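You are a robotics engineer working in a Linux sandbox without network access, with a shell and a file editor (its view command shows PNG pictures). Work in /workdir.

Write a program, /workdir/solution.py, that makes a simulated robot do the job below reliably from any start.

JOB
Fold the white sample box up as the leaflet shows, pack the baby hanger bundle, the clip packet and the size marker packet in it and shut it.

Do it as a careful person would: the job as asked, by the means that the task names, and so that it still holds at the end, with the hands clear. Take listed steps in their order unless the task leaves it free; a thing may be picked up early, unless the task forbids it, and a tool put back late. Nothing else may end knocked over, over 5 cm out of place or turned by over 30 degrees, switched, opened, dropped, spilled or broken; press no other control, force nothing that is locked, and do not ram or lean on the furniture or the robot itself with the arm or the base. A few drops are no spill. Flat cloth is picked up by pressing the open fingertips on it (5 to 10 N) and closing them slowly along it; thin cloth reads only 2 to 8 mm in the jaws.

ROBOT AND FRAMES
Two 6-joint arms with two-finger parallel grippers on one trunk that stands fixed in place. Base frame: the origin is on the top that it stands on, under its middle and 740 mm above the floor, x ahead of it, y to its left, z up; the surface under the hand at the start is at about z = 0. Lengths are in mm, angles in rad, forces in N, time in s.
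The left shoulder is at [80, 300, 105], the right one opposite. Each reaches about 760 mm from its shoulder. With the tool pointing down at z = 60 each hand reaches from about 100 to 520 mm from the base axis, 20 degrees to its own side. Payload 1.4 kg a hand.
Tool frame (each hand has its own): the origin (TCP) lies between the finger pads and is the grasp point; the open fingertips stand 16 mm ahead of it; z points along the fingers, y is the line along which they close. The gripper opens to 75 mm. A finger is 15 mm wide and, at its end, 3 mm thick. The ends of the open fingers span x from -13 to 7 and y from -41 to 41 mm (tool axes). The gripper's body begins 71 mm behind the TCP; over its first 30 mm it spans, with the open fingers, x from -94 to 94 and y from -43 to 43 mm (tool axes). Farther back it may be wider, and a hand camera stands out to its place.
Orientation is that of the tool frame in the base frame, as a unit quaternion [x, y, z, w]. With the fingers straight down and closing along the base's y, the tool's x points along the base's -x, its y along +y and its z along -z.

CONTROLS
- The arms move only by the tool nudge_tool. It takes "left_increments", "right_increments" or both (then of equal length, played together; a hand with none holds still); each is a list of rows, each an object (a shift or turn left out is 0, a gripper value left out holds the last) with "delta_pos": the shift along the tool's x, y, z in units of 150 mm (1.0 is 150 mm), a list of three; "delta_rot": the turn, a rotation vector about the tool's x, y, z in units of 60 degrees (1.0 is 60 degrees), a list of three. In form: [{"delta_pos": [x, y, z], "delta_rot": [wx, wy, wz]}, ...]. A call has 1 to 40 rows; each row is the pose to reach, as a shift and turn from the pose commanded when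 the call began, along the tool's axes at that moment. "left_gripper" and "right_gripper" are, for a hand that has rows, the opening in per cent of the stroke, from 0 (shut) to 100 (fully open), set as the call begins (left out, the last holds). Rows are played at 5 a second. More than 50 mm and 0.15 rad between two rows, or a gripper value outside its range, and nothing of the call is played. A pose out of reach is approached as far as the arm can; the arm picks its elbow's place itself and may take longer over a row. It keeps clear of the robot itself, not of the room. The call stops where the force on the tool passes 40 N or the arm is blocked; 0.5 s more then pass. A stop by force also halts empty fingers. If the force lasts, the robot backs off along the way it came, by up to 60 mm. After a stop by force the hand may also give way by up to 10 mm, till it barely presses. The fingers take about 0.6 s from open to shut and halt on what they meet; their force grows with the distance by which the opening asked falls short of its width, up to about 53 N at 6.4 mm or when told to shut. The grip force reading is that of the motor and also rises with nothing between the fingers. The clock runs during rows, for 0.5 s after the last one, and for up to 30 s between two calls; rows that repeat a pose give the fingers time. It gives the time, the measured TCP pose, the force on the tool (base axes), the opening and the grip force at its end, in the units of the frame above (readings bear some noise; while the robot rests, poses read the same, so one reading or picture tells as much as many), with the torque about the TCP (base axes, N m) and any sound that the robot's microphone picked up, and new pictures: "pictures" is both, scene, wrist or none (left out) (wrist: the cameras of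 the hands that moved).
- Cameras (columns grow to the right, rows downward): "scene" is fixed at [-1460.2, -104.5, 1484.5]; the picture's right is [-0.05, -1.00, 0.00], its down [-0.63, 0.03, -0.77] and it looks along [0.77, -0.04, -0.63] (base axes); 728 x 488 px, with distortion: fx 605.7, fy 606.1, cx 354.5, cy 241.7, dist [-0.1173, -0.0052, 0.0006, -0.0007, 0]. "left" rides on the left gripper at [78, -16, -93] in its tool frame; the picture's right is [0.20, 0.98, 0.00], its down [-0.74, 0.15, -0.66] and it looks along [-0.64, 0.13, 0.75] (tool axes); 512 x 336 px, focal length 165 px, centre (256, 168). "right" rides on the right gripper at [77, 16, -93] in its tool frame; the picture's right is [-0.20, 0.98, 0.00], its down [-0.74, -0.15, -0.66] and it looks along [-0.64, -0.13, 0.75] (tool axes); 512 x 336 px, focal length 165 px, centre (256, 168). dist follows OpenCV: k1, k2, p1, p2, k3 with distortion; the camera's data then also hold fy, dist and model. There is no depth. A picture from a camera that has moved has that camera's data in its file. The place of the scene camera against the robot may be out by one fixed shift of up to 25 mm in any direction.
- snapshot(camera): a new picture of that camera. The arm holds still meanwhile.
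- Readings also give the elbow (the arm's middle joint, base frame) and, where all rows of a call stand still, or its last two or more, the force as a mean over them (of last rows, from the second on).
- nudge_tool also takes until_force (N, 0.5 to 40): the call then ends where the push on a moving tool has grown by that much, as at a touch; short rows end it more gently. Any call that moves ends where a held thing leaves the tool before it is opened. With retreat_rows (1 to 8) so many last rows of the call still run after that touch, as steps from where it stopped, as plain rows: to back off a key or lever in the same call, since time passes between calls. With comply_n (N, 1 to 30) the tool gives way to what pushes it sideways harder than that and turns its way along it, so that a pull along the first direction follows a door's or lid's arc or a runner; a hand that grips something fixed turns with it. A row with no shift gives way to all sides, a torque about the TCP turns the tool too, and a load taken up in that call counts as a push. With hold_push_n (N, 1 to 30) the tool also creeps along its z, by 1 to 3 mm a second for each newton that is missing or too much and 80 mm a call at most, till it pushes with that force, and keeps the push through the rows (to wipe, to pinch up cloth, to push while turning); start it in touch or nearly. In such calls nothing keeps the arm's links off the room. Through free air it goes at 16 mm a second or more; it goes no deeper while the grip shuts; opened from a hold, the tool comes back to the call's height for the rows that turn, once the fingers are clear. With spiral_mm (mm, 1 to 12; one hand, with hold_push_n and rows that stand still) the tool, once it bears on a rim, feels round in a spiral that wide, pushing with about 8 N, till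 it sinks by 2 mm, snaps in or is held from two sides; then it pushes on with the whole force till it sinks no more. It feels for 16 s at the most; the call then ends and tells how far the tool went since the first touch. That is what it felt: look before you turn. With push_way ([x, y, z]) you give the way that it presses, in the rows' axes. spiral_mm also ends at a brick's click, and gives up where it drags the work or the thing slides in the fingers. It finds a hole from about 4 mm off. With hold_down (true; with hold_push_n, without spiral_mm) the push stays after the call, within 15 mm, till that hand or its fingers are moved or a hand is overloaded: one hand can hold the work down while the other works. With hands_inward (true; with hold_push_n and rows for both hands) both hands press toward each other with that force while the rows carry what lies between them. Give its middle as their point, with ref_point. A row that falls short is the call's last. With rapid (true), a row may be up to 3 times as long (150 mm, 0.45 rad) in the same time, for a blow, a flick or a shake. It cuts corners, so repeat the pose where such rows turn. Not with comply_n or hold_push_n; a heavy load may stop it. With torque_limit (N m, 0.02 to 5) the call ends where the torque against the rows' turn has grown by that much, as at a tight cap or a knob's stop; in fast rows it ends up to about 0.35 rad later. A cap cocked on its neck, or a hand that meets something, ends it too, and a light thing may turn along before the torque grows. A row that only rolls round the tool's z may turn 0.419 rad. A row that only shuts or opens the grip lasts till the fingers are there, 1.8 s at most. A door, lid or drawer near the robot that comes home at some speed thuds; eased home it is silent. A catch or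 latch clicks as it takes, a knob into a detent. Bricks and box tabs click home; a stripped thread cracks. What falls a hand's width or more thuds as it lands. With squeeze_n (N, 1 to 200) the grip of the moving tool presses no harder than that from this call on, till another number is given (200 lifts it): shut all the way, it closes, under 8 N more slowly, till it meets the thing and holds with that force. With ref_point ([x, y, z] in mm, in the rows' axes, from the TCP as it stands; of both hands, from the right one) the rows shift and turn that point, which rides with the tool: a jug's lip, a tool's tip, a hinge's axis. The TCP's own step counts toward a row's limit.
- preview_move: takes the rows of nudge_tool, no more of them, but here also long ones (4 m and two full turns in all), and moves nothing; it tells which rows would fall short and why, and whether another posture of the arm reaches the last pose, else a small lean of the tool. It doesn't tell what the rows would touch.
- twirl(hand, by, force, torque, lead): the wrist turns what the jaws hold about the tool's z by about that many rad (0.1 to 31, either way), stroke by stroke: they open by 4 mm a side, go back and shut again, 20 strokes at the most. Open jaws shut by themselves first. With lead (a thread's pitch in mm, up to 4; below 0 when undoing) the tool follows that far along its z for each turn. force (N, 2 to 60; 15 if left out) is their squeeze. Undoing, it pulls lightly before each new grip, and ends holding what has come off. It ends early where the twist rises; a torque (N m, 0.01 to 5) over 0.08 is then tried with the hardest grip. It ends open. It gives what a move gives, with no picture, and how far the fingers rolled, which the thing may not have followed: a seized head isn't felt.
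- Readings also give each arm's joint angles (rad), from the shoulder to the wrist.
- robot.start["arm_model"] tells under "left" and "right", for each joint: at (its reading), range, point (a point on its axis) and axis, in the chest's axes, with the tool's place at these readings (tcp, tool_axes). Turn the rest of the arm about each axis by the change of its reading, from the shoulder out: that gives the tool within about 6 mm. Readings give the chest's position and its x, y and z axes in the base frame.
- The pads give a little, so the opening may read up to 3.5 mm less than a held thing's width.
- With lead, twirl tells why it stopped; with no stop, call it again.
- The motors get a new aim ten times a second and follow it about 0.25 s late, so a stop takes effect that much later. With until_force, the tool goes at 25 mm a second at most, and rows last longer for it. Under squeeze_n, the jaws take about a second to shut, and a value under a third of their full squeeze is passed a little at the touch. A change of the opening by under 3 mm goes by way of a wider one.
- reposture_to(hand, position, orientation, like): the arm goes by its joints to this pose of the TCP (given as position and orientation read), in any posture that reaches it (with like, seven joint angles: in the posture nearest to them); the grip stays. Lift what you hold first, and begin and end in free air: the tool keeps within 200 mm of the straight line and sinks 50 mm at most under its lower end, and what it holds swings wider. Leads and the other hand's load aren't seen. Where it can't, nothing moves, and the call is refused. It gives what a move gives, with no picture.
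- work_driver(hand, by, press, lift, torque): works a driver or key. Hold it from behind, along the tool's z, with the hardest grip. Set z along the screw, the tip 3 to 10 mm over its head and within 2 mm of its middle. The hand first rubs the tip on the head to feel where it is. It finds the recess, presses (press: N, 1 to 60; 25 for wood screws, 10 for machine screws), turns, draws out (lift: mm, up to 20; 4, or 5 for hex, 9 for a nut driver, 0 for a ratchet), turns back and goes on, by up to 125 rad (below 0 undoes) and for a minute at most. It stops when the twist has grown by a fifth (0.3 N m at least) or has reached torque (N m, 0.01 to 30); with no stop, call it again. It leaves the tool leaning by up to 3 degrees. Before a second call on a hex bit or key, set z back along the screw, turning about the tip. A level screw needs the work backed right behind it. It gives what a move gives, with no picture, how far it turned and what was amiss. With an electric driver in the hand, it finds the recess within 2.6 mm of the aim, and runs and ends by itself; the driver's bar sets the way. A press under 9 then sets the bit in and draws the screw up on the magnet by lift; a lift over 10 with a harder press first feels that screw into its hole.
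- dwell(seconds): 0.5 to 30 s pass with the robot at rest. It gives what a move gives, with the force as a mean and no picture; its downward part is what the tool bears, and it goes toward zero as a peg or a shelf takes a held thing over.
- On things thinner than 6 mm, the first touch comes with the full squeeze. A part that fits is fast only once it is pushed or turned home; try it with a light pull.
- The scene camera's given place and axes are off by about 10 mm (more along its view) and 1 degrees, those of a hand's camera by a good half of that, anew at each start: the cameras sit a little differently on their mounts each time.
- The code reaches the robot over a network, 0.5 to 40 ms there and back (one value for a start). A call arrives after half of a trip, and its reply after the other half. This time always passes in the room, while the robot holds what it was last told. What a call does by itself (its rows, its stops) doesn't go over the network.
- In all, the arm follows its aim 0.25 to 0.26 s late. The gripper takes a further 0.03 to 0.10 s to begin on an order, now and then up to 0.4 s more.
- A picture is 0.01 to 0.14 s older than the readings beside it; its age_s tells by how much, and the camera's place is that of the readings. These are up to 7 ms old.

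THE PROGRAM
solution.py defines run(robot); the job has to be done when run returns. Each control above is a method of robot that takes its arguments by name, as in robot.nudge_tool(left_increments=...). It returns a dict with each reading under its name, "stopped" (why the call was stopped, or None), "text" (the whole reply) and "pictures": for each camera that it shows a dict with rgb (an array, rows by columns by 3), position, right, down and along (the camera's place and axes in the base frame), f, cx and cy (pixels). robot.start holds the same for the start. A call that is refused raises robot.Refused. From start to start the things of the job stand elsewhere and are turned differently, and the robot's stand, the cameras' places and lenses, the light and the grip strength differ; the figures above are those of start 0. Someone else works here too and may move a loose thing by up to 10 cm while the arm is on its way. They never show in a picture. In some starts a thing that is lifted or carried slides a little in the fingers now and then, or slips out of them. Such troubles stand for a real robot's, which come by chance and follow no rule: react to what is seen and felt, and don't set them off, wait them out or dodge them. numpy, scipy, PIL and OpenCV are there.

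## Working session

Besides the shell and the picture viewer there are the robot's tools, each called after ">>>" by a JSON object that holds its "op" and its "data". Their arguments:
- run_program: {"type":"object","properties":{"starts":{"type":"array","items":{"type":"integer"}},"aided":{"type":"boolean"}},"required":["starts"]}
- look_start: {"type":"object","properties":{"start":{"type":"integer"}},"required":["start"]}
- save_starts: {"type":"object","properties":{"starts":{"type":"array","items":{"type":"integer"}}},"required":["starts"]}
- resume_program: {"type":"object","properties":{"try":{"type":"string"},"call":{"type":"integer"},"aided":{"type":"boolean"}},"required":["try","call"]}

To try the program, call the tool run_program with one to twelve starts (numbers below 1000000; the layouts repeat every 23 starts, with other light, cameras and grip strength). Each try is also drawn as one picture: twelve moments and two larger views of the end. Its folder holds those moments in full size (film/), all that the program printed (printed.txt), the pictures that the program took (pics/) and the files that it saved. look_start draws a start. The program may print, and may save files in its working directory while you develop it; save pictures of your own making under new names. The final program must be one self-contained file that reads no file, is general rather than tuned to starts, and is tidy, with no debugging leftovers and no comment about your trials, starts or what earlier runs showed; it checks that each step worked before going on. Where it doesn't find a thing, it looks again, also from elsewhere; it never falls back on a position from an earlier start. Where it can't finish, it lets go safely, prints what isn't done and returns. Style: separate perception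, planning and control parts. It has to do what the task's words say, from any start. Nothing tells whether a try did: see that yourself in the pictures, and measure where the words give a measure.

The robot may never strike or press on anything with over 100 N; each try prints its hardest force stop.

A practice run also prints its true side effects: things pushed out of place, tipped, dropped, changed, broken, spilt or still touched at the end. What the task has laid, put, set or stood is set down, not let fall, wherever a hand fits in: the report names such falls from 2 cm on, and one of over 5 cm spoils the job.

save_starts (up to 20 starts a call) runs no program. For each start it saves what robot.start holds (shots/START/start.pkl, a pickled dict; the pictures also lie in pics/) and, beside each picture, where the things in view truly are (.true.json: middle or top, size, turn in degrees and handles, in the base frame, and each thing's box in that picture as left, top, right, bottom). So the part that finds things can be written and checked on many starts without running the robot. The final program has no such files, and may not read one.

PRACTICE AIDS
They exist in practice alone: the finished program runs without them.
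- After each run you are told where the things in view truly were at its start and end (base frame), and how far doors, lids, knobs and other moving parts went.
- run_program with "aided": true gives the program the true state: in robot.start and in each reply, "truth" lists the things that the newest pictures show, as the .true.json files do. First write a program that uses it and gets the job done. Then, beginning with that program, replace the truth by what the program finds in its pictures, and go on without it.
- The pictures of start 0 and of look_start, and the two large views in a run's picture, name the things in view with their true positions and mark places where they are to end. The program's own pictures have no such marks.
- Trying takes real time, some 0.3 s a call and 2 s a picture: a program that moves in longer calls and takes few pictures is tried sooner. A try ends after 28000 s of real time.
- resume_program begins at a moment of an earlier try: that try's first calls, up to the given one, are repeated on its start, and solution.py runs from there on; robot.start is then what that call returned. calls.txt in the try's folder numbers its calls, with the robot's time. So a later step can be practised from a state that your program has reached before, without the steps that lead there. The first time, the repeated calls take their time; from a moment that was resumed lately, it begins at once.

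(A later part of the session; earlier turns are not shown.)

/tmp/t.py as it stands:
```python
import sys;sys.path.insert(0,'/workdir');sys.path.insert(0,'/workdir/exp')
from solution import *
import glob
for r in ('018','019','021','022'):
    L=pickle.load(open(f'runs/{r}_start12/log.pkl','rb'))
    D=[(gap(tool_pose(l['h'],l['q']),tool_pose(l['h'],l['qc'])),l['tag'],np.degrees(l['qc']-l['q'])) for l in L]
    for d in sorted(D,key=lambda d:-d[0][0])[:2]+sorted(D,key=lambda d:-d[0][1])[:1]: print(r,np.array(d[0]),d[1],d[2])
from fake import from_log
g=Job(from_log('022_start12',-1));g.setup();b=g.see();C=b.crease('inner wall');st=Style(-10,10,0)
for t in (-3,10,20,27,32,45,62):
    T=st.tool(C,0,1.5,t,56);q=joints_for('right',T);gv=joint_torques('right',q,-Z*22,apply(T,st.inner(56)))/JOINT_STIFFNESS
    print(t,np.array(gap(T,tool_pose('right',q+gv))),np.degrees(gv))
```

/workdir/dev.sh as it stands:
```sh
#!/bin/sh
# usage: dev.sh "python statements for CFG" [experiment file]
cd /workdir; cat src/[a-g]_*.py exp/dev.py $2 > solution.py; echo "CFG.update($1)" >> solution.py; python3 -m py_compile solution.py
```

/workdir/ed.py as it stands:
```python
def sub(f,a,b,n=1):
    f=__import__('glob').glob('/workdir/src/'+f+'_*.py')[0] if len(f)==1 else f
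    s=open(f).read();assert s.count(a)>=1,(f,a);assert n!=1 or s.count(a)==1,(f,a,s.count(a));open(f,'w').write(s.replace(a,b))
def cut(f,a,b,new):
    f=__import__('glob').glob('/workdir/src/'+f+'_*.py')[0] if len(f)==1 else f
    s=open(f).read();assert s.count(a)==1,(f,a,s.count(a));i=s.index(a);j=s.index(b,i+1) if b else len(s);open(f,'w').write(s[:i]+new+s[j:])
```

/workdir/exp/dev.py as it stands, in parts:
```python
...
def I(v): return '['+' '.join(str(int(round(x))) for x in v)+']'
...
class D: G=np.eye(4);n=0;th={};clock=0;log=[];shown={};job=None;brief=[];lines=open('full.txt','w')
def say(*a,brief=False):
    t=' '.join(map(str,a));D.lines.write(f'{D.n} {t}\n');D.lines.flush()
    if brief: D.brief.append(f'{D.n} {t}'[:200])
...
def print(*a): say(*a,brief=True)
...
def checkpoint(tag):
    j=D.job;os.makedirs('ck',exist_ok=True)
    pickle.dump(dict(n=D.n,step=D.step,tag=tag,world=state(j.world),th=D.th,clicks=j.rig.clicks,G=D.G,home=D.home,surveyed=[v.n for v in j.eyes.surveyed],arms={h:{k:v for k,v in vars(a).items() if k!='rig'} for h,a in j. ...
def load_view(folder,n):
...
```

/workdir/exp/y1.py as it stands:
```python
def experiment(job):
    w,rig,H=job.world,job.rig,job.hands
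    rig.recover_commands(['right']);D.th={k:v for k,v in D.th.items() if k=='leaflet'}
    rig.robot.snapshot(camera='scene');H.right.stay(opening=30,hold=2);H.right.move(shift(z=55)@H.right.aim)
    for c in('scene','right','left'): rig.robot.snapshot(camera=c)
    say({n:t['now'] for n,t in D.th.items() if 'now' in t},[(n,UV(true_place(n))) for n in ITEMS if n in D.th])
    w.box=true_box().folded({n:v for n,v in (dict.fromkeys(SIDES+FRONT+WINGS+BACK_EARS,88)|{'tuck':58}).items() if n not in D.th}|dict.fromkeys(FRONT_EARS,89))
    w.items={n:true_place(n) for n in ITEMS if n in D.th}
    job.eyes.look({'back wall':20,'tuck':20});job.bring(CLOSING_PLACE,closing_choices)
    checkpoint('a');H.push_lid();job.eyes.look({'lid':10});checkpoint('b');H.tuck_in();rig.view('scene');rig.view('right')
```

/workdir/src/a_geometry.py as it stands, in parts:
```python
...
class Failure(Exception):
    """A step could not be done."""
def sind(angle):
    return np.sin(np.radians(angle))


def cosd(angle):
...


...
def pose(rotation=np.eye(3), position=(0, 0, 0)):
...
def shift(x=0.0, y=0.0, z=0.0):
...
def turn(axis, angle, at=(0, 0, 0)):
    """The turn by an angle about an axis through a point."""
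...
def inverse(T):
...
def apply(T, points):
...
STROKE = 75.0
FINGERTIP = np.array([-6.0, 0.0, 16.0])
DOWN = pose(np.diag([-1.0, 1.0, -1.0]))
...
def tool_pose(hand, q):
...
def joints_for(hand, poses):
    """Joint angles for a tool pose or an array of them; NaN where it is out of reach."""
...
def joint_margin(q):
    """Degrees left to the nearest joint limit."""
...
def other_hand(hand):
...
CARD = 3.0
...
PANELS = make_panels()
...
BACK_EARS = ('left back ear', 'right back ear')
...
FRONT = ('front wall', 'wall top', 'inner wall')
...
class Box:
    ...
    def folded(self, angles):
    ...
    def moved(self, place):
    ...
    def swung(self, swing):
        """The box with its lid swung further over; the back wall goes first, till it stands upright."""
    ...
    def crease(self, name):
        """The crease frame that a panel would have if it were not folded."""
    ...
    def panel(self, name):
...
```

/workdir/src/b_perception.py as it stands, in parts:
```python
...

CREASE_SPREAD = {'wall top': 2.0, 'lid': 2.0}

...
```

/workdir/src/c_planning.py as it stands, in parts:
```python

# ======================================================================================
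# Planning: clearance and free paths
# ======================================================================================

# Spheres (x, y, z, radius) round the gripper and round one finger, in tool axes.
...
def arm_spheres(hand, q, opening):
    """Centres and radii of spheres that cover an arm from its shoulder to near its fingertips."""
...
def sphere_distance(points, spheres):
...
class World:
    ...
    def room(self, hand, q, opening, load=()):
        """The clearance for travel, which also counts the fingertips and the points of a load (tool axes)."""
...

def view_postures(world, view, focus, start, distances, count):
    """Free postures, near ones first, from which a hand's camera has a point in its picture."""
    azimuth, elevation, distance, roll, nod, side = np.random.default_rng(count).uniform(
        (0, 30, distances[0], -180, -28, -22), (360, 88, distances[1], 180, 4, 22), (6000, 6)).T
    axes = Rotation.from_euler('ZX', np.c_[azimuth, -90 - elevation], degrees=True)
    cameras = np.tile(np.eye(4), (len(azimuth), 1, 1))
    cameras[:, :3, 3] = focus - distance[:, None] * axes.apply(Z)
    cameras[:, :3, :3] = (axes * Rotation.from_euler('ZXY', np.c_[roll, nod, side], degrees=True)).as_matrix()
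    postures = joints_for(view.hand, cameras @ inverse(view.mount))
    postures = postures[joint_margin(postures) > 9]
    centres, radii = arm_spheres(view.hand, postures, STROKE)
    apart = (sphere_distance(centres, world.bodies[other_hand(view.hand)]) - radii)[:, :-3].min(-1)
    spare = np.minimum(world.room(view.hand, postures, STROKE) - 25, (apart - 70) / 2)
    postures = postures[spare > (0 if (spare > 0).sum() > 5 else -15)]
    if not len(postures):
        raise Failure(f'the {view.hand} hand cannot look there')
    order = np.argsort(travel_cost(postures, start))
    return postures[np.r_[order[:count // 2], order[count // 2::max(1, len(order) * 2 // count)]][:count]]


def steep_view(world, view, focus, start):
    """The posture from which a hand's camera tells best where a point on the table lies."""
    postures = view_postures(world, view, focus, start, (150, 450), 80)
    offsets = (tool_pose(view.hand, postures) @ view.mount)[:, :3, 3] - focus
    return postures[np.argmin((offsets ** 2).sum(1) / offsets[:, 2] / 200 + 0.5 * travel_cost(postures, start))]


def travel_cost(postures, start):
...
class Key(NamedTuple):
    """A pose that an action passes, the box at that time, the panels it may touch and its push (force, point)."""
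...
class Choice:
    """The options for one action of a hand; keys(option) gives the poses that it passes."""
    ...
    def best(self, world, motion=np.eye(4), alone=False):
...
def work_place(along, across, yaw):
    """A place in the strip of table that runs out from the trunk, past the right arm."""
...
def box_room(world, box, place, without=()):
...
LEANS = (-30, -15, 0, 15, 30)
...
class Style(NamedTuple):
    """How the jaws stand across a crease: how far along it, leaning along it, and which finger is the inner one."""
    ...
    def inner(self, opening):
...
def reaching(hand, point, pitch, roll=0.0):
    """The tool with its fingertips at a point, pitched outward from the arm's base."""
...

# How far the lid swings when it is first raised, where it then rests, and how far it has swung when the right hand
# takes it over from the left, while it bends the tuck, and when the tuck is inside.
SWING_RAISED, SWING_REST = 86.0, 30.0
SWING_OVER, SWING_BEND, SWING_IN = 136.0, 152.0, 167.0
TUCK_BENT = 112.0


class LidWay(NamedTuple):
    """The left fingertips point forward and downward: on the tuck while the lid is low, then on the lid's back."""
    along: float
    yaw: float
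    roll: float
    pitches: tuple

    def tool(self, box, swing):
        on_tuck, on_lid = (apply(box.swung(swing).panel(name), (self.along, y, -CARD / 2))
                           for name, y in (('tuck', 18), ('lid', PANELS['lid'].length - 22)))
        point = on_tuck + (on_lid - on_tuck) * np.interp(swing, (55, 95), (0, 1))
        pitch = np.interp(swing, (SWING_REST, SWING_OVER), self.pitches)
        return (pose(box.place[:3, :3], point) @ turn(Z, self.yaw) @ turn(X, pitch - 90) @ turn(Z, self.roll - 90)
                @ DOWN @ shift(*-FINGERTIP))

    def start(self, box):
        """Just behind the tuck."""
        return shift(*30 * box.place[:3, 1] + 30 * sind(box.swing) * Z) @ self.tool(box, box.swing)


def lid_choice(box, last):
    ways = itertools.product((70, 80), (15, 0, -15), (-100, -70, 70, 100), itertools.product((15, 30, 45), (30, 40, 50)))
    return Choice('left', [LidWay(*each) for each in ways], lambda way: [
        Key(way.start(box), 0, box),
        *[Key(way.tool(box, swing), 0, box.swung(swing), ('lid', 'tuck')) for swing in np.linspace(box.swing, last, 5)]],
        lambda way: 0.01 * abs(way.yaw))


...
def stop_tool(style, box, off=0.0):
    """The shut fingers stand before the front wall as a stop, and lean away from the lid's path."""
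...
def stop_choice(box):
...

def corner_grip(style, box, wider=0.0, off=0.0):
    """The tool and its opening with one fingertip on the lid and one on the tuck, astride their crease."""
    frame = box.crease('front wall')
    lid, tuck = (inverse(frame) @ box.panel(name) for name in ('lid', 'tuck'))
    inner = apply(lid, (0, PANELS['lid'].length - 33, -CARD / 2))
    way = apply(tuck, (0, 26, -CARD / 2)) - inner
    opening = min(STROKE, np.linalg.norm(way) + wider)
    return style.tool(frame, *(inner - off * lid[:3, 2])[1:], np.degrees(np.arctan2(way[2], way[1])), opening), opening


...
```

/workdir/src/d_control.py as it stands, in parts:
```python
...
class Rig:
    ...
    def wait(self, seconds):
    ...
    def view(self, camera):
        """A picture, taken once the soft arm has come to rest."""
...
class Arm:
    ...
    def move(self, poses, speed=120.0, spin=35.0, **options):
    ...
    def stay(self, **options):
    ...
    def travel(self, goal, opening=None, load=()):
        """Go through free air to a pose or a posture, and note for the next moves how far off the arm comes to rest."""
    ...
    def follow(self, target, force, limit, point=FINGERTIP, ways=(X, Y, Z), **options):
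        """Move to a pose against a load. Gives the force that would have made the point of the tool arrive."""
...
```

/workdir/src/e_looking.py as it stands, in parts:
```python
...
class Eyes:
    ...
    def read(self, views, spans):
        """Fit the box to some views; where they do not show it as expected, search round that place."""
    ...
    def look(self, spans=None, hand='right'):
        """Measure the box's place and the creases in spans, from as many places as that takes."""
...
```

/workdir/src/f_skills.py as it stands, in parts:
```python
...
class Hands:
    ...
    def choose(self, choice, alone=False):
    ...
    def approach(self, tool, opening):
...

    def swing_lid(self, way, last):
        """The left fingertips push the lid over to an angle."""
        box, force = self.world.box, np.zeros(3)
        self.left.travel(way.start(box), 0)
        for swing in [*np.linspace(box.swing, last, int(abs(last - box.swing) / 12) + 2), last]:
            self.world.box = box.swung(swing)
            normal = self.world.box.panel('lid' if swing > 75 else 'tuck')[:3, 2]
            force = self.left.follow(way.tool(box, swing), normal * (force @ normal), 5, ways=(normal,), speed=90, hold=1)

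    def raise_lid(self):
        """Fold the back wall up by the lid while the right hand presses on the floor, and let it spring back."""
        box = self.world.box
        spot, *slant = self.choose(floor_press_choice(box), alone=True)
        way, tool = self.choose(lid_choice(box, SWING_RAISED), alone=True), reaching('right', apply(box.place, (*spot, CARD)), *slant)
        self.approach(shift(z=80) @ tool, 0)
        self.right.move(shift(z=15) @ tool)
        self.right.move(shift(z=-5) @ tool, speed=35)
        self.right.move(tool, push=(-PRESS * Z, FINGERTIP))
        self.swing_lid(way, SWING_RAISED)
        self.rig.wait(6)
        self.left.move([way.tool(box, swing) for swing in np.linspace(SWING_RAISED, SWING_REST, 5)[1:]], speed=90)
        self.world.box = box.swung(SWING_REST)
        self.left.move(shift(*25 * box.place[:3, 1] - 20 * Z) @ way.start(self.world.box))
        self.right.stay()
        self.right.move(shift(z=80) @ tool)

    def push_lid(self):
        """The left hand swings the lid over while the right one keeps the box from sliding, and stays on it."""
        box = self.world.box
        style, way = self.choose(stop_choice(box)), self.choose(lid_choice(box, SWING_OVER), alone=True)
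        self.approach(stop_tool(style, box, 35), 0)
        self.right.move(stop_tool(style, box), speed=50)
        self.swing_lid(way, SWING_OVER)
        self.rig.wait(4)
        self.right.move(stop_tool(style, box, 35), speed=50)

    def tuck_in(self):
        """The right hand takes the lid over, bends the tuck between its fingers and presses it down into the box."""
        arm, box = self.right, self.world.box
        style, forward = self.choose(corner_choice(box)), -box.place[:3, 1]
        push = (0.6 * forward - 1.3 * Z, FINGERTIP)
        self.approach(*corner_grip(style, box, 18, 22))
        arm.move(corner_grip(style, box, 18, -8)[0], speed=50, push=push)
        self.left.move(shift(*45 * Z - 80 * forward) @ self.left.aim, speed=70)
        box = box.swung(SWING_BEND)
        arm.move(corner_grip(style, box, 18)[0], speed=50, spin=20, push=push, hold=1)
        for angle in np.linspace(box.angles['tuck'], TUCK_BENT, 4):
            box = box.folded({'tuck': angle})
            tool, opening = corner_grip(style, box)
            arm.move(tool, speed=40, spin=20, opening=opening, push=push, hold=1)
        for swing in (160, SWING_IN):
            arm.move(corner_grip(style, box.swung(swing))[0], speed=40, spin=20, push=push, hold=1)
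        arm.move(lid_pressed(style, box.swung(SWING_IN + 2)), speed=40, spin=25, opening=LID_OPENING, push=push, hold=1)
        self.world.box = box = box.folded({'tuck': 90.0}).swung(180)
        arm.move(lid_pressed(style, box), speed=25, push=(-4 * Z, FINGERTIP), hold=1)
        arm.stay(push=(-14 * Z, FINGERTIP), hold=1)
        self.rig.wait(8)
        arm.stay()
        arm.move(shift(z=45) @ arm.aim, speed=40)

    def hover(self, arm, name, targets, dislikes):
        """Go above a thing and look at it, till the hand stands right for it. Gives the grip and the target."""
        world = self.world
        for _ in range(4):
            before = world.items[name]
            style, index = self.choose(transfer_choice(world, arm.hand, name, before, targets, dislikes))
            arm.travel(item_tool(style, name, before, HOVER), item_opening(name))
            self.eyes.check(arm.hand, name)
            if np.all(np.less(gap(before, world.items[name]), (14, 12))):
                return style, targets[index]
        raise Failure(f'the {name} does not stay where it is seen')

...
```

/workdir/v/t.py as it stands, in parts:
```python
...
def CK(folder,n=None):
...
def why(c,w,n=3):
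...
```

View /workdir/runs/063_start12/film.png

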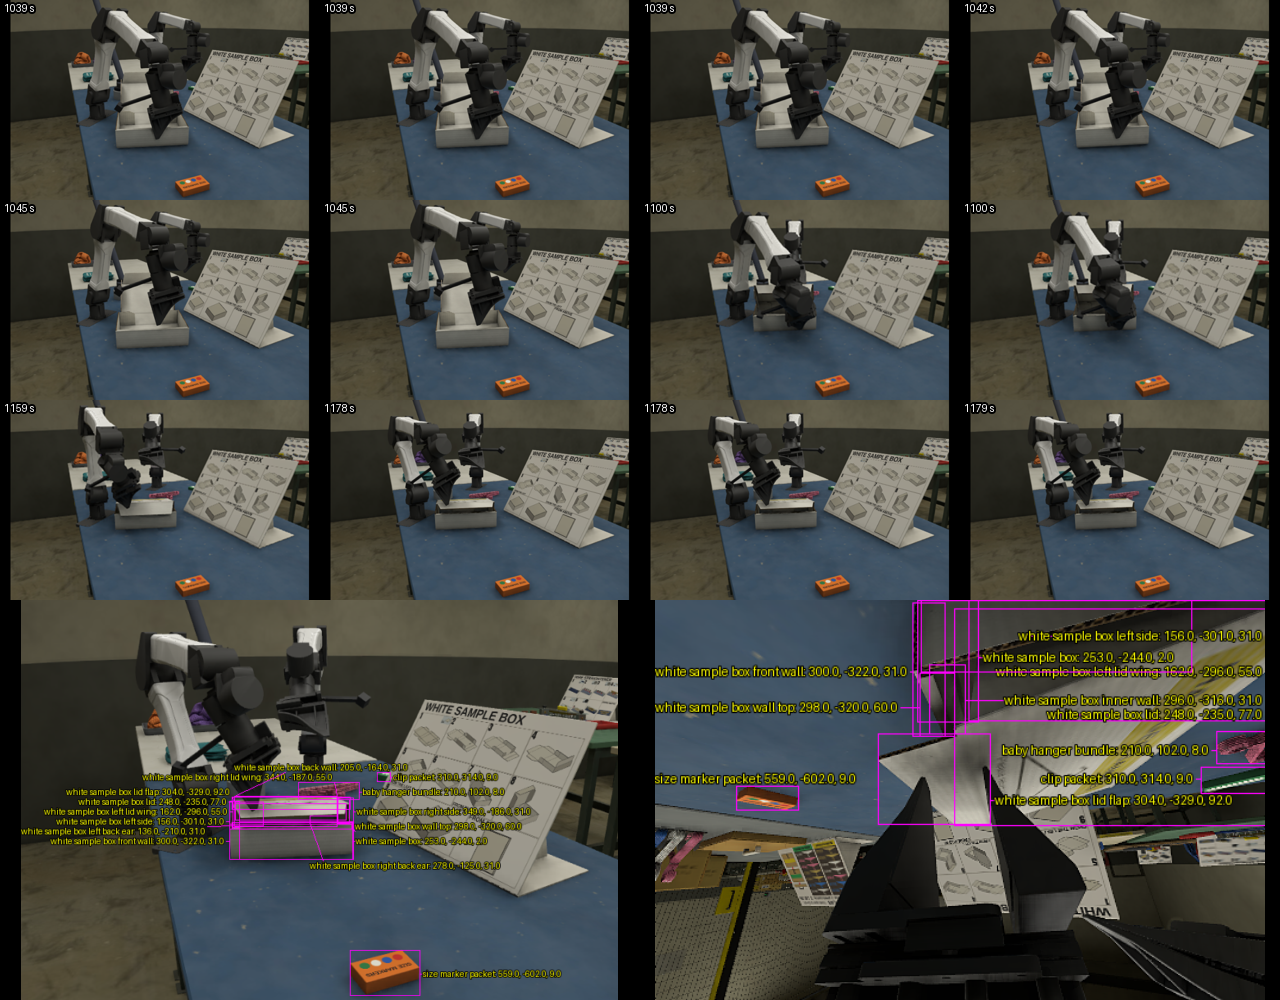

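```bash
cd /workdir
python3 - <<'E'
from ed import *
cut('c','# How far the lid swings when it is first raised','def lid_choice','''# How far the lid swings when it is first raised, where it then rests, and how far it has swung when the right hand
# takes it over from the left, while the tuck is bent, and when the tuck is inside.
SWING_RAISED, SWING_REST = 86.0, 30.0
SWING_OVER, SWING_BEND, SWING_IN = 136.0, 153.0, 169.0
TUCK_BENT = 112.0


class LidWay(NamedTuple):
    """The left fingertips on the tuck's outer face, pointing forward over the box and downward."""
    along: float
    yaw: float
    roll: float
    pitches: tuple

    def tool(self, box, swing):
        point = apply(box.swung(swing).panel('tuck'), (self.along, 18, -CARD / 2))
        pitch = np.interp(swing, (SWING_REST, SWING_OVER), self.pitches)
        return (pose(box.place[:3, :3], point) @ turn(Z, self.yaw) @ turn(X, pitch - 90) @ turn(Z, self.roll - 90)
                @ DOWN @ shift(*-FINGERTIP))

    def start(self, box):
        """Just behind the tuck."""
        return shift(*30 * box.place[:3, 1] + 30 * sind(box.swing) * Z) @ self.tool(box, box.swing)


''')
cut('c','def corner_grip','\n\n# ======================================================================================\n# Planning: the things to pack','''def lid_touch(box, slant, off=0.0):
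    """The right fingertips on the lid, near its front edge."""
    return reaching('right', apply(box.panel('lid'), (-50, PANELS['lid'].length - 28, -CARD / 2 - off)), *slant)


def takeover_choice(box):
    over, lower = box.swung(SWING_OVER), box.swung(SWING_BEND)
    return Choice('right', itertools.product((10, 20, 30, 45), (0, 40, -40, 80, -80)), lambda slant: [
        Key(lid_touch(each, slant, off), 0, each) for each, off in ((over, 30), (over, 0), (lower, 0), (lower, 40))],
        lambda slant: 0.005 * (slant[0] + abs(slant[1])))


ASTRIDE_OPENING, ASTRIDE_TILT = 54.0, 28.0


def astride(style, box):
    """One left fingertip stands behind the back wall as a stop, and the other holds the lid down."""
    ahead = ASTRIDE_OPENING * cosd(ASTRIDE_TILT) - CARD / 2
    height = PANELS['back wall'].length + (ahead * sind(box.swing) + CARD / 2) / -cosd(box.swing)
    return style.tool(box.crease('back wall'), -ahead, height, -ASTRIDE_TILT, ASTRIDE_OPENING)


def astride_choice(box):
    bend, inside = box.swung(SWING_BEND), box.swung(SWING_IN)
    return Choice('left', [Style(10, lean, flip) for lean in LEANS for flip in (0, 1)], lambda style: [
        Key(shift(*20 * box.place[:3, 1] + 25 * Z) @ astride(style, bend), ASTRIDE_OPENING, bend),
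        Key(astride(style, inside), ASTRIDE_OPENING, inside, ('lid', 'back wall') + BACK_EARS,
            (-10 * Z, style.inner(ASTRIDE_OPENING)))], Style.dislike)


def tuck_tool(style, box, off=0.0):
    """The shut fingers on the tuck's outer face near its edge, but no lower than the top of the front wall."""
    frame = box.crease('front wall')
    y, z = apply(inverse(frame) @ box.panel('tuck'), (0, 37, -CARD / 2 - off))[1:]
    return style.tool(frame, y + 3, max(z, 68.0), -32)


def tuck_choice(box):
    open_, bent = box.swung(SWING_BEND), box.folded({'tuck': TUCK_BENT})
    steps = [(open_, 25), (open_, 0), (bent.swung(SWING_BEND), 0), (bent.swung(SWING_IN), 0)]
    return Choice('right', [Style(*each) for each in itertools.product((0, -20), (*LEANS, 45), (0, 1))], lambda style: [
        Key(tuck_tool(style, each, off), 0, each, ('tuck',) + FRONT) for each, off in steps], Style.dislike)


LID_OPENING = 37.0


def lid_pressed(style, box, off=0.0):
    """One fingertip on the lid, and the other above the top of the front wall."""
    frame = box.crease('front wall')
    y, z = apply(inverse(frame) @ box.panel('lid'), (0, PANELS['lid'].length - 30, -CARD / 2))[1:]
    return style.tool(frame, y, z + off, 3 + max(0.0, 180 - box.swing), LID_OPENING)


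def press_choice(box):
    inside, shut = (box.folded({'tuck': 90.0}).swung(swing) for swing in (SWING_IN, 180))
    return Choice('right', [Style(*each) for each in itertools.product((0, 30), LEANS, (0, 1))], lambda style: [
        Key(lid_pressed(style, inside, 25), LID_OPENING, inside),
        Key(lid_pressed(style, shut), LID_OPENING, shut, (), (-14 * Z, FINGERTIP))], Style.dislike)


def closing_choices(box):
    return [stop_choice(box), lid_choice(box, SWING_OVER), takeover_choice(box), astride_choice(box),
            tuck_choice(box), press_choice(box)]
''')
cut('f','    def swing_lid','    def raise_lid','''    def swing_lid(self, way, last):
        """The left fingertips push the lid over; they also press toward its hinge, so as not to slide off the tuck."""
        box, force = self.world.box, np.zeros(3)
        self.left.travel(way.start(box), 0)
        for swing in [*np.linspace(box.swing, last, int(abs(last - box.swing) / 12) + 2), last]:
            self.world.box = box.swung(swing)
            outward, normal = self.world.box.panel('lid')[:3, 1:3].T
            force = normal * (force @ normal) - np.interp(swing, (50, 85), (0.5, 3)) * outward
            force = self.left.follow(way.tool(box, swing), force, 6, ways=(normal,), speed=90, hold=1)

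''')
cut('f','    def push_lid','    def hover','''    def push_lid(self):
        """The left hand swings the lid over while the right one keeps the box from sliding, and stays on it."""
        box = self.world.box
        style, way = self.choose(stop_choice(box)), self.choose(lid_choice(box, SWING_OVER), alone=True)
        self.approach(stop_tool(style, box, 35), 0)
        self.right.move(stop_tool(style, box), speed=50)
        self.swing_lid(way, SWING_OVER)
        self.right.move(stop_tool(style, box, 35), speed=50)

    def straddle_hinge(self):
        """The right hand holds the lid while the left one changes over to the hinge, and stays there."""
        box, backward = self.world.box, self.world.box.place[:3, 1]
        slant, style = self.choose(takeover_choice(box)), self.choose(astride_choice(box), alone=True)
        self.right.travel(lid_touch(box, slant, 30), 0)
        self.right.move(lid_touch(box, slant, -3), speed=50, push=(-Z, FINGERTIP))
        self.left.move(shift(*45 * Z + 30 * backward) @ self.left.aim, speed=70)
        self.world.box = box = box.swung(SWING_BEND)
        self.right.move(lid_touch(box, slant), speed=50, push=(-1.5 * Z, FINGERTIP))
        self.left.travel(shift(*20 * backward + 25 * Z) @ astride(style, box), ASTRIDE_OPENING)
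        self.left.move(astride(style, box), speed=40, push=(-2 * Z, style.inner(ASTRIDE_OPENING)))
        self.right.move(lid_touch(box, slant, 40), speed=40)
        self.hold_lid(style, box, -4 * Z)
        return style

    def hold_lid(self, style, box, force):
        """The left hand, astride the hinge, presses the lid down to where a box has it. Gives the force for that."""
        for _ in range(2):
            force = self.left.follow(astride(style, box), force, 14, style.inner(ASTRIDE_OPENING), (Z,), speed=30, hold=1)
        return force

    def tuck_in(self, holding):
        """The right hand pushes the tuck back till it hangs inside the front wall, and both hands lower the lid."""
        box, backward = self.world.box, self.world.box.place[:3, 1]
        style, push, press, stop = self.choose(tuck_choice(box)), np.zeros(3), -5 * Z, apply(self.left.tool, FINGERTIP)
        self.right.travel(tuck_tool(style, box, 25), 0)
        steps = [(angle, box.swing) for angle in np.linspace(box.angles['tuck'], TUCK_BENT, 5)]
        for angle, swing in steps + [(TUCK_BENT, swing) for swing in np.linspace(box.swing, SWING_IN, 4)]:
            slid = (apply(self.left.tool, FINGERTIP) - stop) @ backward
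            step = box.folded({'tuck': angle}).swung(swing)
            push = self.right.follow(shift(*slid * backward) @ tuck_tool(style, step), push, 11, ways=(backward,), speed=40, hold=1)
            if swing > box.swing:
                press = self.hold_lid(holding, step, press)
        self.right.move(shift(*-45 * backward + 20 * Z) @ self.right.aim, speed=50)
        self.world.box = step.folded({'tuck': 97.0})

    def press_lid(self):
        """Press the lid home, and keep it there for a while, so that its crease sets."""
        arm, box = self.right, self.world.box
        style = self.choose(press_choice(box))
        arm.travel(lid_pressed(style, box, 25), LID_OPENING)
        arm.move(lid_pressed(style, box), speed=40, push=(-2 * Z, FINGERTIP))
        self.left.move(shift(*25 * box.place[:3, 1] + 50 * Z) @ self.left.aim, speed=60)
        self.world.box = box = box.folded({'tuck': 90.0}).swung(180)
        arm.move(lid_pressed(style, box), speed=25, push=(-5 * Z, FINGERTIP), hold=1)
        arm.stay(push=(-14 * Z, FINGERTIP), hold=1)
        self.rig.wait(8)
        arm.stay()
        arm.move(shift(z=55) @ arm.aim, speed=40)

''')
sub('b',"CREASE_SPREAD = {'wall top': 2.0, 'lid': 2.0}","CREASE_SPREAD = {'wall top': 2.0, 'lid': 5.0}")
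s=open('exp/y1.py').read();i=s.index("    checkpoint('a')")
open('exp/y1.py','w').write(s[:i]+"""    checkpoint('a');H.push_lid();job.eyes.look({'lid':12});st=H.straddle_hinge();job.eyes.look({'lid':12});H.tuck_in(st);job.eyes.look({'lid':12,'tuck':45})
    H.press_lid();rig.wait(10);job.eyes.look({'lid':20});rig.wait(20);rig.view('scene');rig.view('right');say({n:t['now'] for n,t in D.th.items() if 'now' in t},brief=True)
""")
E
./dev.sh "last=11,resume=('058_start12',74)" exp/y1.py
cat v/h.py - > v/t.py <<'E'
w,ck=CK('063_start12',102)
for c in closing_choices(w.box)[2:]: why(c,w,1)
for u in (370,395,420):
  for yaw in (18,27,36):
    b=w.box.moved(work_place(u,-15,yaw));print(u,yaw,np.array([c.best(w,alone=True)[0] for c in closing_choices(b)]),round(box_room(w,b,b.place)))
E
OPENBLAS_NUM_THREADS=1 python3 - < v/t.py
```

```text
(30, 40) cost [0. 0. 0. 0.] margin [14. 20. 29. 20.]
    q [ 15. -40. 117.  74.  -6. -29.] clear [44, 16, 20, 59] own [46. 41. 28. 43.]
Style(along=10, lean=30, flip=0) cost [ 8.8 13.9] margin [38. 37.]
    q [-55.  47.  66.  44. -34. -81.] clear [-9, -44] own [115. 114.]
Style(along=0, lean=45, flip=1) cost [0.4 0.  0.1 0.5] margin [ 7. 13. 21. 28.]
    q [-42.   8. 100.  81.  53. -60.] clear [41, 24, 11, 3] own [99. 92. 71. 76.]
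Style(along=0, lean=0, flip=1) cost [0. 0.] margin [17. 25.]
    q [  3.  -3. 106.  71. -13. -24.] clear [51, 26] own [75. 83.]
370 18 [0.3 0.  0.5 0.  1.1 0. ] 33
370 27 [0.4 0.  0.4 0.  1.5 0. ] 44
370 36 [0.4 0.  0.4 0.  6.6 0. ] 31
395 18 [0.4 0.  0.4 0.  1.1 0. ] 28
395 27 [0.4 0.  0.4 0.  1.5 0. ] 42
395 36 [0.5 0.  0.3 0.  7.1 0. ] 36
420 18 [0.4 0.  0.2 0.  1.  0. ] 23
420 27 [0.4 0.  0.1 0.  1.7 0. ] 40
420 36 [0.5 0.  0.1 0.  7.9 0. ] 41
```

>>> {"op": "resume_program", "data": {"try": "052_start12", "call": 469, "aided": true}}

```text
start 12: the program ran to its end; ended at 1108 s after 50 calls; force stops 0; side effects: samples lid is still touched; samples flap is still touched; picture: runs/064_start12/film.png
truly, at the start (base frame, mm): white sample box middle [320.0, -315.0, 2.0], turned 53.0 degrees; baby hanger bundle middle [210.0, 102.0, 8.0], turned 49.0 degrees; white sample box inside top [319.0, -314.0, 3.0], turned 53.0 degrees; clip packet middle [310.0, 314.0, 9.0], turned -21.0 degrees; size marker packet middle [537.0, -549.0, 9.0], turned -139.0 degrees; white sample box right side middle [405.0, -203.0, 2.0], turned to 0.0 degrees (shut 90.0, open 0.0); white sample box front wall middle [417.0, -388.0, 2.0], turned to -0.0 degrees (shut 90.0, open 0.0); white sample box right front ear middle [499.0, -274.0, 2.0], turned to -0.0 degrees (shut 90.0, open 0.0); white sample box wall top middle [443.0, -408.0, 2.0], turned to -0.0 degrees (shut 90.0, open 0.0); white sample box inner wall middle [468.0, -427.0, 2.0], turned to -0.0 degrees (shut 90.0, open 0.0); white sample box back wall middle [224.0, -242.0, 2.0], turned to -0.0 degrees (shut 90.0, open 0.0); white sample box right back ear middle [311.0, -132.0,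 2.0], turned to 0.0 degrees (shut 90.0, open 0.0); leaflet middle [572.0, -137.0, 133.0], turned -34.0 degrees; white sample box left side middle [236.0, -427.0, 2.0], turned to 0.0 degrees (shut 90.0, open 0.0); white sample box left front ear middle [330.0, -498.0, 2.0], turned to -0.0 degrees (shut 90.0, open 0.0); white sample box left back ear middle [142.0, -356.0, 2.0], turned to 0.0 degrees (shut 90.0, open 0.0)
truly, at the end (base frame, mm): white sample box middle [271.0, -279.0, 2.0], turned 20.0 degrees; baby hanger bundle middle [210.0, 102.0, 8.0], turned 49.0 degrees; clip packet middle [310.0, 314.0, 9.0], turned -21.0 degrees; size marker packet middle [559.0, -602.0, 9.0], turned -133.0 degrees; white sample box wall top middle [301.0, -363.0, 60.0], turned to 83.9 degrees (shut 90.0, open 0.0); white sample box front wall middle [302.0, -366.0, 31.0], turned to 89.5 degrees (shut 90.0, open 0.0); white sample box inner wall middle [300.0, -359.0, 32.0], turned to 95.3 degrees (shut 90.0, open 0.0); white sample box lid flap middle [295.0, -347.0, 151.0], turned to 58.4 degrees (shut 90.0, open 0.0); white sample box right lid wing middle [370.0, -238.0, 94.0], turned to 89.6 degrees (shut 90.0, open 0.0); white sample box lid middle [264.0, -260.0, 110.0], turned to 53.8 degrees (shut 90.0, open 0.0); white sample box right side middle [375.0, -241.0, 31.0], turned to 90.1 degrees (shut 90.0, open 0.0); white sample box right back ear middle [317.0, -168.0, 30.0], turned to 90.0 degrees (shut 90.0, open 0.0); white sample box left lid wing middle [170.0, -311.0, 94.0], turned to 94.7 degrees (shut 90.0, open 0.0); white sample box back wall middle [239.0, -194.0, 31.0], turned to 90.4 degrees (shut 90.0, open 0.0); white sample box left side middle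 [166.0, -318.0, 31.0], turned to 89.1 degrees (shut 90.0, open 0.0); white sample box left back ear middle [163.0, -225.0, 31.0], turned to 90.0 degrees (shut 90.0, open 0.0)
truly, parts that move: white sample box right side turns from 90 (shut) to 0 (open) degrees: 0 at the start, 0 to 90.2 on the way, 90.1 at the end; white sample box front wall turns from 90 (shut) to 0 (open) degrees: -0 at the start, -0 to 89.6 on the way, 89.5 at the end; white sample box right front ear turns from 90 (shut) to 0 (open) degrees: -0 at the start, -0 to -0 on the way, -0 at the end; white sample box wall top turns from 90 (shut) to 0 (open) degrees: -0 at the start, -0 to 85.4 on the way, 83.9 at the end; white sample box inner wall turns from 90 (shut) to 0 (open) degrees: -0 at the start, -0 to 95.3 on the way, 95.3 at the end; white sample box back wall turns from 90 (shut) to 0 (open) degrees: -0 at the start, -0 to 90.4 on the way, 90.4 at the end; white sample box right back ear turns from 90 (shut) to 0 (open) degrees: 0 at the start, 0 to 90 on the way, 90 at the end; white sample box left side turns from 90 (shut) to 0 (open) degrees: 0 at the start, 0 to 89.1 on the way, 89.1 at the end
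91 BAD look err(-0.9 0.7 0.1) lfe0+89 rfe0+89
105 BAD look err(-1.3 1.4 0.4) rfe0+89
124 FAIL step 2 Failure('the right hand cannot look there') [('experiment', 2832), ('look', 2030), ('view_postures', 1135)]
124 sim 1108 real 97 cpu 12 mem 217
```

```bash
cd /workdir && grep -v "^[0-9]*    read" runs/064_start12/full.txt | sed -n '/> push_lid/,$p' | cut -c1-170
```

```text
105  > push_lid
105    choice 0.4 Style(along=-60, lean=30, flip=1)
105    choice 0.0 LidWay(along=70, yaw=0, roll=-70, pitches=(30, 30))
106   r:travel:1906 tip[60 -131 57] e[0 -1 -2]1d F[1 -1 1] g0.2  lfe=90
109   r:push_lid:2397 tip[56 -99 23] e[-2 -1 -1]0d F[2 -5 0] g0.2 (396 -17 21)
109  > swing_lid  136.0
110   l:travel:1906 tip[70 322 156] e[-2 0 4]1d F[1 0 3] g0.0 
111   l:swing_lid:2373 tip[67 294 129] e[0 1 -7]1d F[2 1 3] g0.0 (396 -17 20)
112   l:swing_lid:2373 tip[67 258 176] e[0 -5 1]1d F[1 3 -3] g0.0 (397 -17 20) bw=44 l=0 rbe=87
113   l:swing_lid:2373 tip[68 219 204] e[1 -4 -2]0d F[1 4 -3] g0.0  bw=54 l=2 t=59
114   l:swing_lid:2373 tip[68 177 225] e[0 -2 -4]1d F[-1 3 0] g0.0  bw=64 l=4 rbe=88
115   l:swing_lid:2373 tip[68 128 237] e[0 -4 -4]1d F[0 5 -2] g0.0  bw=75 l=6
116   l:swing_lid:2373 tip[68 80 239] e[0 -2 -5]1d F[0 6 -1] g0.0  bw=85 l=8 rbe=89
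117   l:swing_lid:2373 tip[68 43 234] e[0 -1 -4]0d F[1 6 -1] g0.0  bw=90 l=13
118   l:swing_lid:2373 tip[69 11 218] e[0 2 -6]1d F[0 8 -1] g0.0  l=27
119   l:swing_lid:2373 tip[68 -27 190] e[1 5 -14]2d F[1 9 -1] g0.0 (392 -14 22) l=43
120   l:swing_lid:2373 tip[68 -53 162] e[1 6 -15]3d F[0 10 -1] g0.0  l=55
121   l:swing_lid:2373 tip[69 -50 167] e[1 5 -10]2d F[0 7 -2] g0.0 (394 -13 20) l=54
122   r:push_lid:2399 tip[58 -136 62] e[0 -1 3]1d F[-2 5 0] g0.2 
124 FAIL step 2 Failure('the right hand cannot look there') [('experiment', 2832), ('look', 2030), ('view_postures', 1135)]
124 Traceback (most recent call last):
  File "solution.py", line 2810, in run
    if 'experiment' in globals() and resumed: experiment(job)
                                              ~~~~~~~~~~^^^^^
  File "solution.py", line 2832, in experiment
    checkpoint('a');H.push_lid();job.eyes.look({'lid':12});st=H.straddle_hinge();job.eyes.look({'lid':12});H.tuck_in(st);job.eyes.look({'lid':12,'tuck':45})
                                 ~~~~~~~~~~~~~^^^^^^^^^^^^
  File "solution.py", line 2727, in <lambda>
    old=getattr(cls,name);setattr(cls,name,lambda *a,**k:f(old,*a,**k))
                                                         ~^^^^^^^^^^^^
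  File "solution.py", line 2756, in _
    old(s,*a,**k);txt,bad=box_error(s.world.box)
    ~~~^^^^^^^^^^
  File "solution.py", line 2030, in look
    postures = view_postures(world, views[0], focus, arm.joints, (140, 300), 24 + more)
  File "solution.py", line 1135, in view_postures
    raise Failure(f'the {view.hand} hand cannot look there')
<run_path>.Failure: the right hand cannot look there

124 sim 1108 real 97 cpu 12 mem 217
```

```bash
cd /workdir && cat v/h.py - > v/t.py <<'E'
w,ck=CK('063_start12',129)
v=load_view('/workdir/runs/063_start12',129)
w.box=w.box.moved(work_place(394,-13,20))
q=ck['arms']['right']['read']
for d in ((140,300),(140,400),(300,450)):
  for f in ((0,0,0),(0,45,30),(0,0,60),(0,-40,60)):
    try: p=view_postures(w,v,apply(w.box.place,f),q,d,2000);print(d,f,len(p),[I(apply(inverse(w.box.place),(tool_pose('right',x)@v.mount)[:3,3])) for x in p[:4]])
    except Failure: print(d,f,'none')
E
OPENBLAS_NUM_THREADS=1 python3 - < v/t.py; grep "read" runs/063_start12/full.txt | tail -4
```

```text
(140, 300) (0, 0, 0) 2 ['[-118 -51 225]', '[-124 -108 214]']
(140, 300) (0, 45, 30) none
(140, 300) (0, 0, 60) 2 ['[-159 -80 285]', '[-16 -66 231]']
(140, 300) (0, -40, 60) 25 ['[-159 -120 285]', '[54 -46 348]', '[14 1 339]', '[11 -14 339]']
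(140, 400) (0, 0, 0) 6 ['[-219 -54 259]', '[-60 0 332]', '[-38 -164 256]', '[-70 -175 209]']
(140, 400) (0, 45, 30) none
(140, 400) (0, 0, 60) 3 ['[-18 -44 366]', '[-38 -164 316]', '[-74 -93 358]']
(140, 400) (0, -40, 60) 19 ['[-183 -41 251]', '[17 -59 233]', '[3 -56 237]', '[31 -68 345]']
(300, 450) (0, 0, 0) 6 ['[23 -46 377]', '[-22 5 354]', '[-14 -24 357]', '[-24 -56 393]']
(300, 450) (0, 45, 30) 3 ['[23 -1 407]', '[-24 -11 423]', '[-75 -130 324]']
(300, 450) (0, 0, 60) 2 ['[30 -16 402]', '[-75 -175 354]']
(300, 450) (0, -40, 60) 3 ['[-135 -113 356]', '[30 -56 402]', '[-75 -215 354]']
102    read [99, 102] agree 0.79/232 doubt x0.6 y0.6 w0.1 err(-0.1 2.1 -0.2) ls89+3 rlw90+4 rfe0+89 cpu0.2
122    read [122] agree 0.64/49 doubt x30.0 y1.1 w0.5 l2.0 err(98.2 0.1 0.4) ls89+3 lbe90-5 rlw90+4 rfe0+89 rbe90-6 cpu0.7
126    read [122, 126] agree 0.90/88 doubt x4.3 y0.9 w0.2 l1.9 err(-0.8 1.0 0.2) l54-6 ls89+3 lbe90-5 rlw90+4 rfe0+89 rbe90-6 cpu0.2
129    read [122, 126, 129] agree 0.91/193 doubt x0.9 y0.9 w0.1 l1.7 err(0.2 0.4 0.0) l54-5 ls89+3 lbe90-5 rlw90+4 rfe0+89 rbe90-6 cpu1.2
```

```bash
cd /workdir && python3 - <<'E'
from ed import *
cut('c','def view_postures','def steep_view','''def aimed_postures(view, focus, distances, freedom, seed):
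    """Random postures that have a point in the picture of a hand's camera; with more freedom, farther from its middle."""
    azimuth, elevation, distance, roll, nod, side = np.random.default_rng(seed).uniform(
        (0, 30 - 18 * freedom, distances[0], -180, -28, -22 - 16 * freedom),
        (360, 88, distances[1] + 80 * freedom, 180, 4 + 10 * freedom, 22 + 16 * freedom), (6000 + 9000 * freedom, 6)).T
    axes = Rotation.from_euler('ZX', np.c_[azimuth, -90 - elevation], degrees=True)
    cameras = np.tile(np.eye(4), (len(azimuth), 1, 1))
    cameras[:, :3, 3] = focus - distance[:, None] * axes.apply(Z)
    cameras[:, :3, :3] = (axes * Rotation.from_euler('ZXY', np.c_[roll, nod, side], degrees=True)).as_matrix()
    postures = joints_for(view.hand, cameras @ inverse(view.mount))
    return postures[joint_margin(postures) > 9]


def view_postures(world, view, focus, start, distances, count):
    """Free postures, near ones first, from which a hand's camera has a point in its picture."""
    found = np.zeros((0, 6))
    for freedom, least in ((0, 0), (1, 0), (1, -15)):
        if len(found) < (6 if least else count):
            postures = aimed_postures(view, focus, distances, freedom, count - least)
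            centres, radii = arm_spheres(view.hand, postures, STROKE)
            apart = (sphere_distance(centres, world.bodies[other_hand(view.hand)]) - radii)[:, :-3].min(-1)
            spare = np.minimum(world.room(view.hand, postures, STROKE) - 25, (apart - 70) / 2)
            found = np.vstack([found, postures[spare > least]])
    if not len(found):
        raise Failure(f'the {view.hand} hand cannot look there')
    order = np.argsort(travel_cost(found, start))
    return found[np.r_[order[:count // 2], order[count // 2::max(1, len(order) * 2 // count)]][:count]]


''')
sub('f','''        self.swing_lid(way, SWING_OVER)
        self.right.move(stop_tool(style, box, 35), speed=50)
''','''        self.swing_lid(way, SWING_OVER - 4)
        self.right.move(stop_tool(style, box, 35), speed=50)
        self.world.box = box.swung(SWING_OVER)
''')
sub('c',"SWING_OVER, SWING_BEND, SWING_IN = 136.0,","SWING_OVER, SWING_BEND, SWING_IN = 140.0,")
sub('f',"SWING_OVER - 4","SWING_OVER - 6")
E
./dev.sh "last=11,resume=('058_start12',74)" exp/y1.py; OPENBLAS_NUM_THREADS=1 python3 - < v/t.py
```

```text
(140, 300) (0, 0, 0) 21 ['[67 -23 373]', '[21 -49 374]', '[-213 -232 207]', '[12 -102 355]']
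(140, 300) (0, 45, 30) 28 ['[-215 164 142]', '[-182 236 154]', '[-212 297 167]', '[-34 -160 344]']
(140, 300) (0, 0, 60) 33 ['[-160 -186 277]', '[67 -23 433]', '[60 -29 373]', '[19 -32 381]']
(140, 300) (0, -40, 60) 79 ['[-83 -156 375]', '[-199 -123 354]', '[58 -10 363]', '[54 -46 348]']
(140, 400) (0, 0, 0) 37 ['[-103 -145 393]', '[74 -35 386]', '[214 -79 282]', '[1 18 409]']
(140, 400) (0, 45, 30) 7 ['[24 -231 250]', '[-138 -249 135]', '[-37 -23 451]', '[-46 -188 285]']
(140, 400) (0, 0, 60) 22 ['[-200 -133 298]', '[211 -40 304]', '[13 29 462]', '[16 13 398]']
(140, 400) (0, -40, 60) 67 ['[-279 219 170]', '[13 -196 359]', '[148 50 362]', '[25 54 498]']
(300, 450) (0, 0, 0) 44 ['[-81 -191 280]', '[-80 -204 286]', '[-232 -123 300]', '[61 -29 345]']
(300, 450) (0, 45, 30) 11 ['[-272 232 245]', '[32 -17 448]', '[-18 14 418]', '[17 -10 493]']
(300, 450) (0, 0, 60) 33 ['[-283 294 236]', '[-34 -193 290]', '[-81 -191 340]', '[-80 -204 346]']
(300, 450) (0, -40, 60) 43 ['[-283 254 236]', '[27 -159 370]', '[110 37 419]', '[-34 -233 290]']
```

>>> {"op": "resume_program", "data": {"try": "052_start12", "call": 469, "aided": true}}

```text
start 12: the program ran to its end; ended at 1245 s after 114 calls; force stops 0; side effects: samples flap is still touched; picture: runs/065_start12/film.png
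truly, at the start (base frame, mm): white sample box middle [320.0, -315.0, 2.0], turned 53.0 degrees; baby hanger bundle middle [210.0, 102.0, 8.0], turned 49.0 degrees; white sample box inside top [319.0, -314.0, 3.0], turned 53.0 degrees; clip packet middle [310.0, 314.0, 9.0], turned -21.0 degrees; size marker packet middle [537.0, -549.0, 9.0], turned -139.0 degrees; white sample box right side middle [405.0, -203.0, 2.0], turned to 0.0 degrees (shut 90.0, open 0.0); white sample box front wall middle [417.0, -388.0, 2.0], turned to -0.0 degrees (shut 90.0, open 0.0); white sample box right front ear middle [499.0, -274.0, 2.0], turned to -0.0 degrees (shut 90.0, open 0.0); white sample box wall top middle [443.0, -408.0, 2.0], turned to -0.0 degrees (shut 90.0, open 0.0); white sample box inner wall middle [468.0, -427.0, 2.0], turned to -0.0 degrees (shut 90.0, open 0.0); white sample box back wall middle [224.0, -242.0, 2.0], turned to -0.0 degrees (shut 90.0, open 0.0); white sample box right back ear middle [311.0, -132.0, 2.0], turned to 0.0 degrees (shut 90.0, open 0.0); leaflet middle [572.0, -137.0, 133.0], turned -34.0 degrees; white sample box left side middle [236.0, -427.0, 2.0], turned to 0.0 degrees (shut 90.0, open 0.0); white sample box left front ear middle [330.0, -498.0, 2.0], turned to -0.0 degrees (shut 90.0, open 0.0); white sample box left back ear middle [142.0, -356.0, 2.0], turned to 0.0 degrees (shut 90.0, open 0.0)
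truly, at the end (base frame, mm): white sample box middle [274.0, -313.0, 2.0], turned 20.0 degrees; baby hanger bundle middle [210.0, 102.0, 8.0], turned 49.0 degrees; clip packet middle [310.0, 314.0, 9.0], turned -21.0 degrees; size marker packet middle [559.0, -602.0, 9.0], turned -133.0 degrees; white sample box lid flap middle [306.0, -401.0, 117.0], turned to 1.2 degrees (shut 90.0, open 0.0); white sample box back wall middle [243.0, -225.0, 31.0], turned to 86.4 degrees (shut 90.0, open 0.0); white sample box right back ear middle [322.0, -201.0, 31.0], turned to 89.4 degrees (shut 90.0, open 0.0); white sample box lid middle [270.0, -301.0, 85.0], turned to 76.5 degrees (shut 90.0, open 0.0); white sample box wall top middle [304.0, -396.0, 60.0], turned to 83.6 degrees (shut 90.0, open 0.0); white sample box left back ear middle [167.0, -257.0, 31.0], turned to 89.4 degrees (shut 90.0, open 0.0); white sample box front wall middle [305.0, -399.0, 31.0], turned to 89.5 degrees (shut 90.0, open 0.0); white sample box left lid wing middle [174.0, -346.0, 64.0], turned to 94.6 degrees (shut 90.0, open 0.0); white sample box right lid wing middle [374.0, -275.0, 64.0], turned to 89.6 degrees (shut 90.0, open 0.0); white sample box left side middle [169.0, -350.0, 31.0], turned to 89.2 degrees (shut 90.0, open 0.0); white sample box right side middle [380.0, -275.0, 31.0], turned to 89.2 degrees (shut 90.0, open 0.0); leaflet middle [586.0, -127.0, 133.0], turned -38.0 degrees
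truly, parts that move: white sample box right side turns from 90 (shut) to 0 (open) degrees: 0 at the start, 0 to 89.2 on the way, 89.2 at the end; white sample box front wall turns from 90 (shut) to 0 (open) degrees: -0 at the start, -0 to 89.6 on the way, 89.5 at the end; white sample box right front ear turns from 90 (shut) to 0 (open) degrees: -0 at the start, -0 to -0 on the way, -0 at the end; white sample box wall top turns from 90 (shut) to 0 (open) degrees: -0 at the start, -0 to 85.4 on the way, 83.6 at the end; white sample box inner wall turns from 90 (shut) to 0 (open) degrees: -0 at the start, -0 to 95.6 on the way, 95.6 at the end; white sample box back wall turns from 90 (shut) to 0 (open) degrees: -0 at the start, -0 to 90.4 on the way, 86.4 at the end; white sample box right back ear turns from 90 (shut) to 0 (open) degrees: 0 at the start, 0 to 90 on the way, 89.4 at the end; white sample box left side turns from 90 (shut) to 0 (open) degrees: 0 at the start, 0 to 89.2 on the way, 89.2 at the end
102 BAD look err(-1.0 1.8 0.6) fw90-6 rfe0+89
124 BAD look err(-0.5 0.2 -0.3) fw90-5 rlw90+5 rfe0+100 rbe90-5
141 BAD look err(-2.4 1.9 0.9) fw90-5 l61+3 t58+4 lbe90-5 rs89-3 rlw90+5 rfe0+104 rbe90-5
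163 BAD look err(-1.3 4.9 0.2) fw90-5 bw90+4 l79-3 rlw90+5 rfe0+104 rbe90-5
183 BAD look err(1.7 9.3 -0.2) fw90+3 bw86-7 l77+19 t1+90 ls89+3 rs89-8 rlw90+5 rfe0+104 rbe89-15
188 {'inner wall': 95.6, 'front wall': 89.5, 'wall top': 83.6, 'right side': 89.2, 'left side': 89.2, 'right back ear': 89.4, 'left back ear': 89.4, 'back wall': 86.4, 'lid': 76.5, 'right lid wing': 8
188 END
188 sim 1245 real 262 cpu 26 mem 257
```

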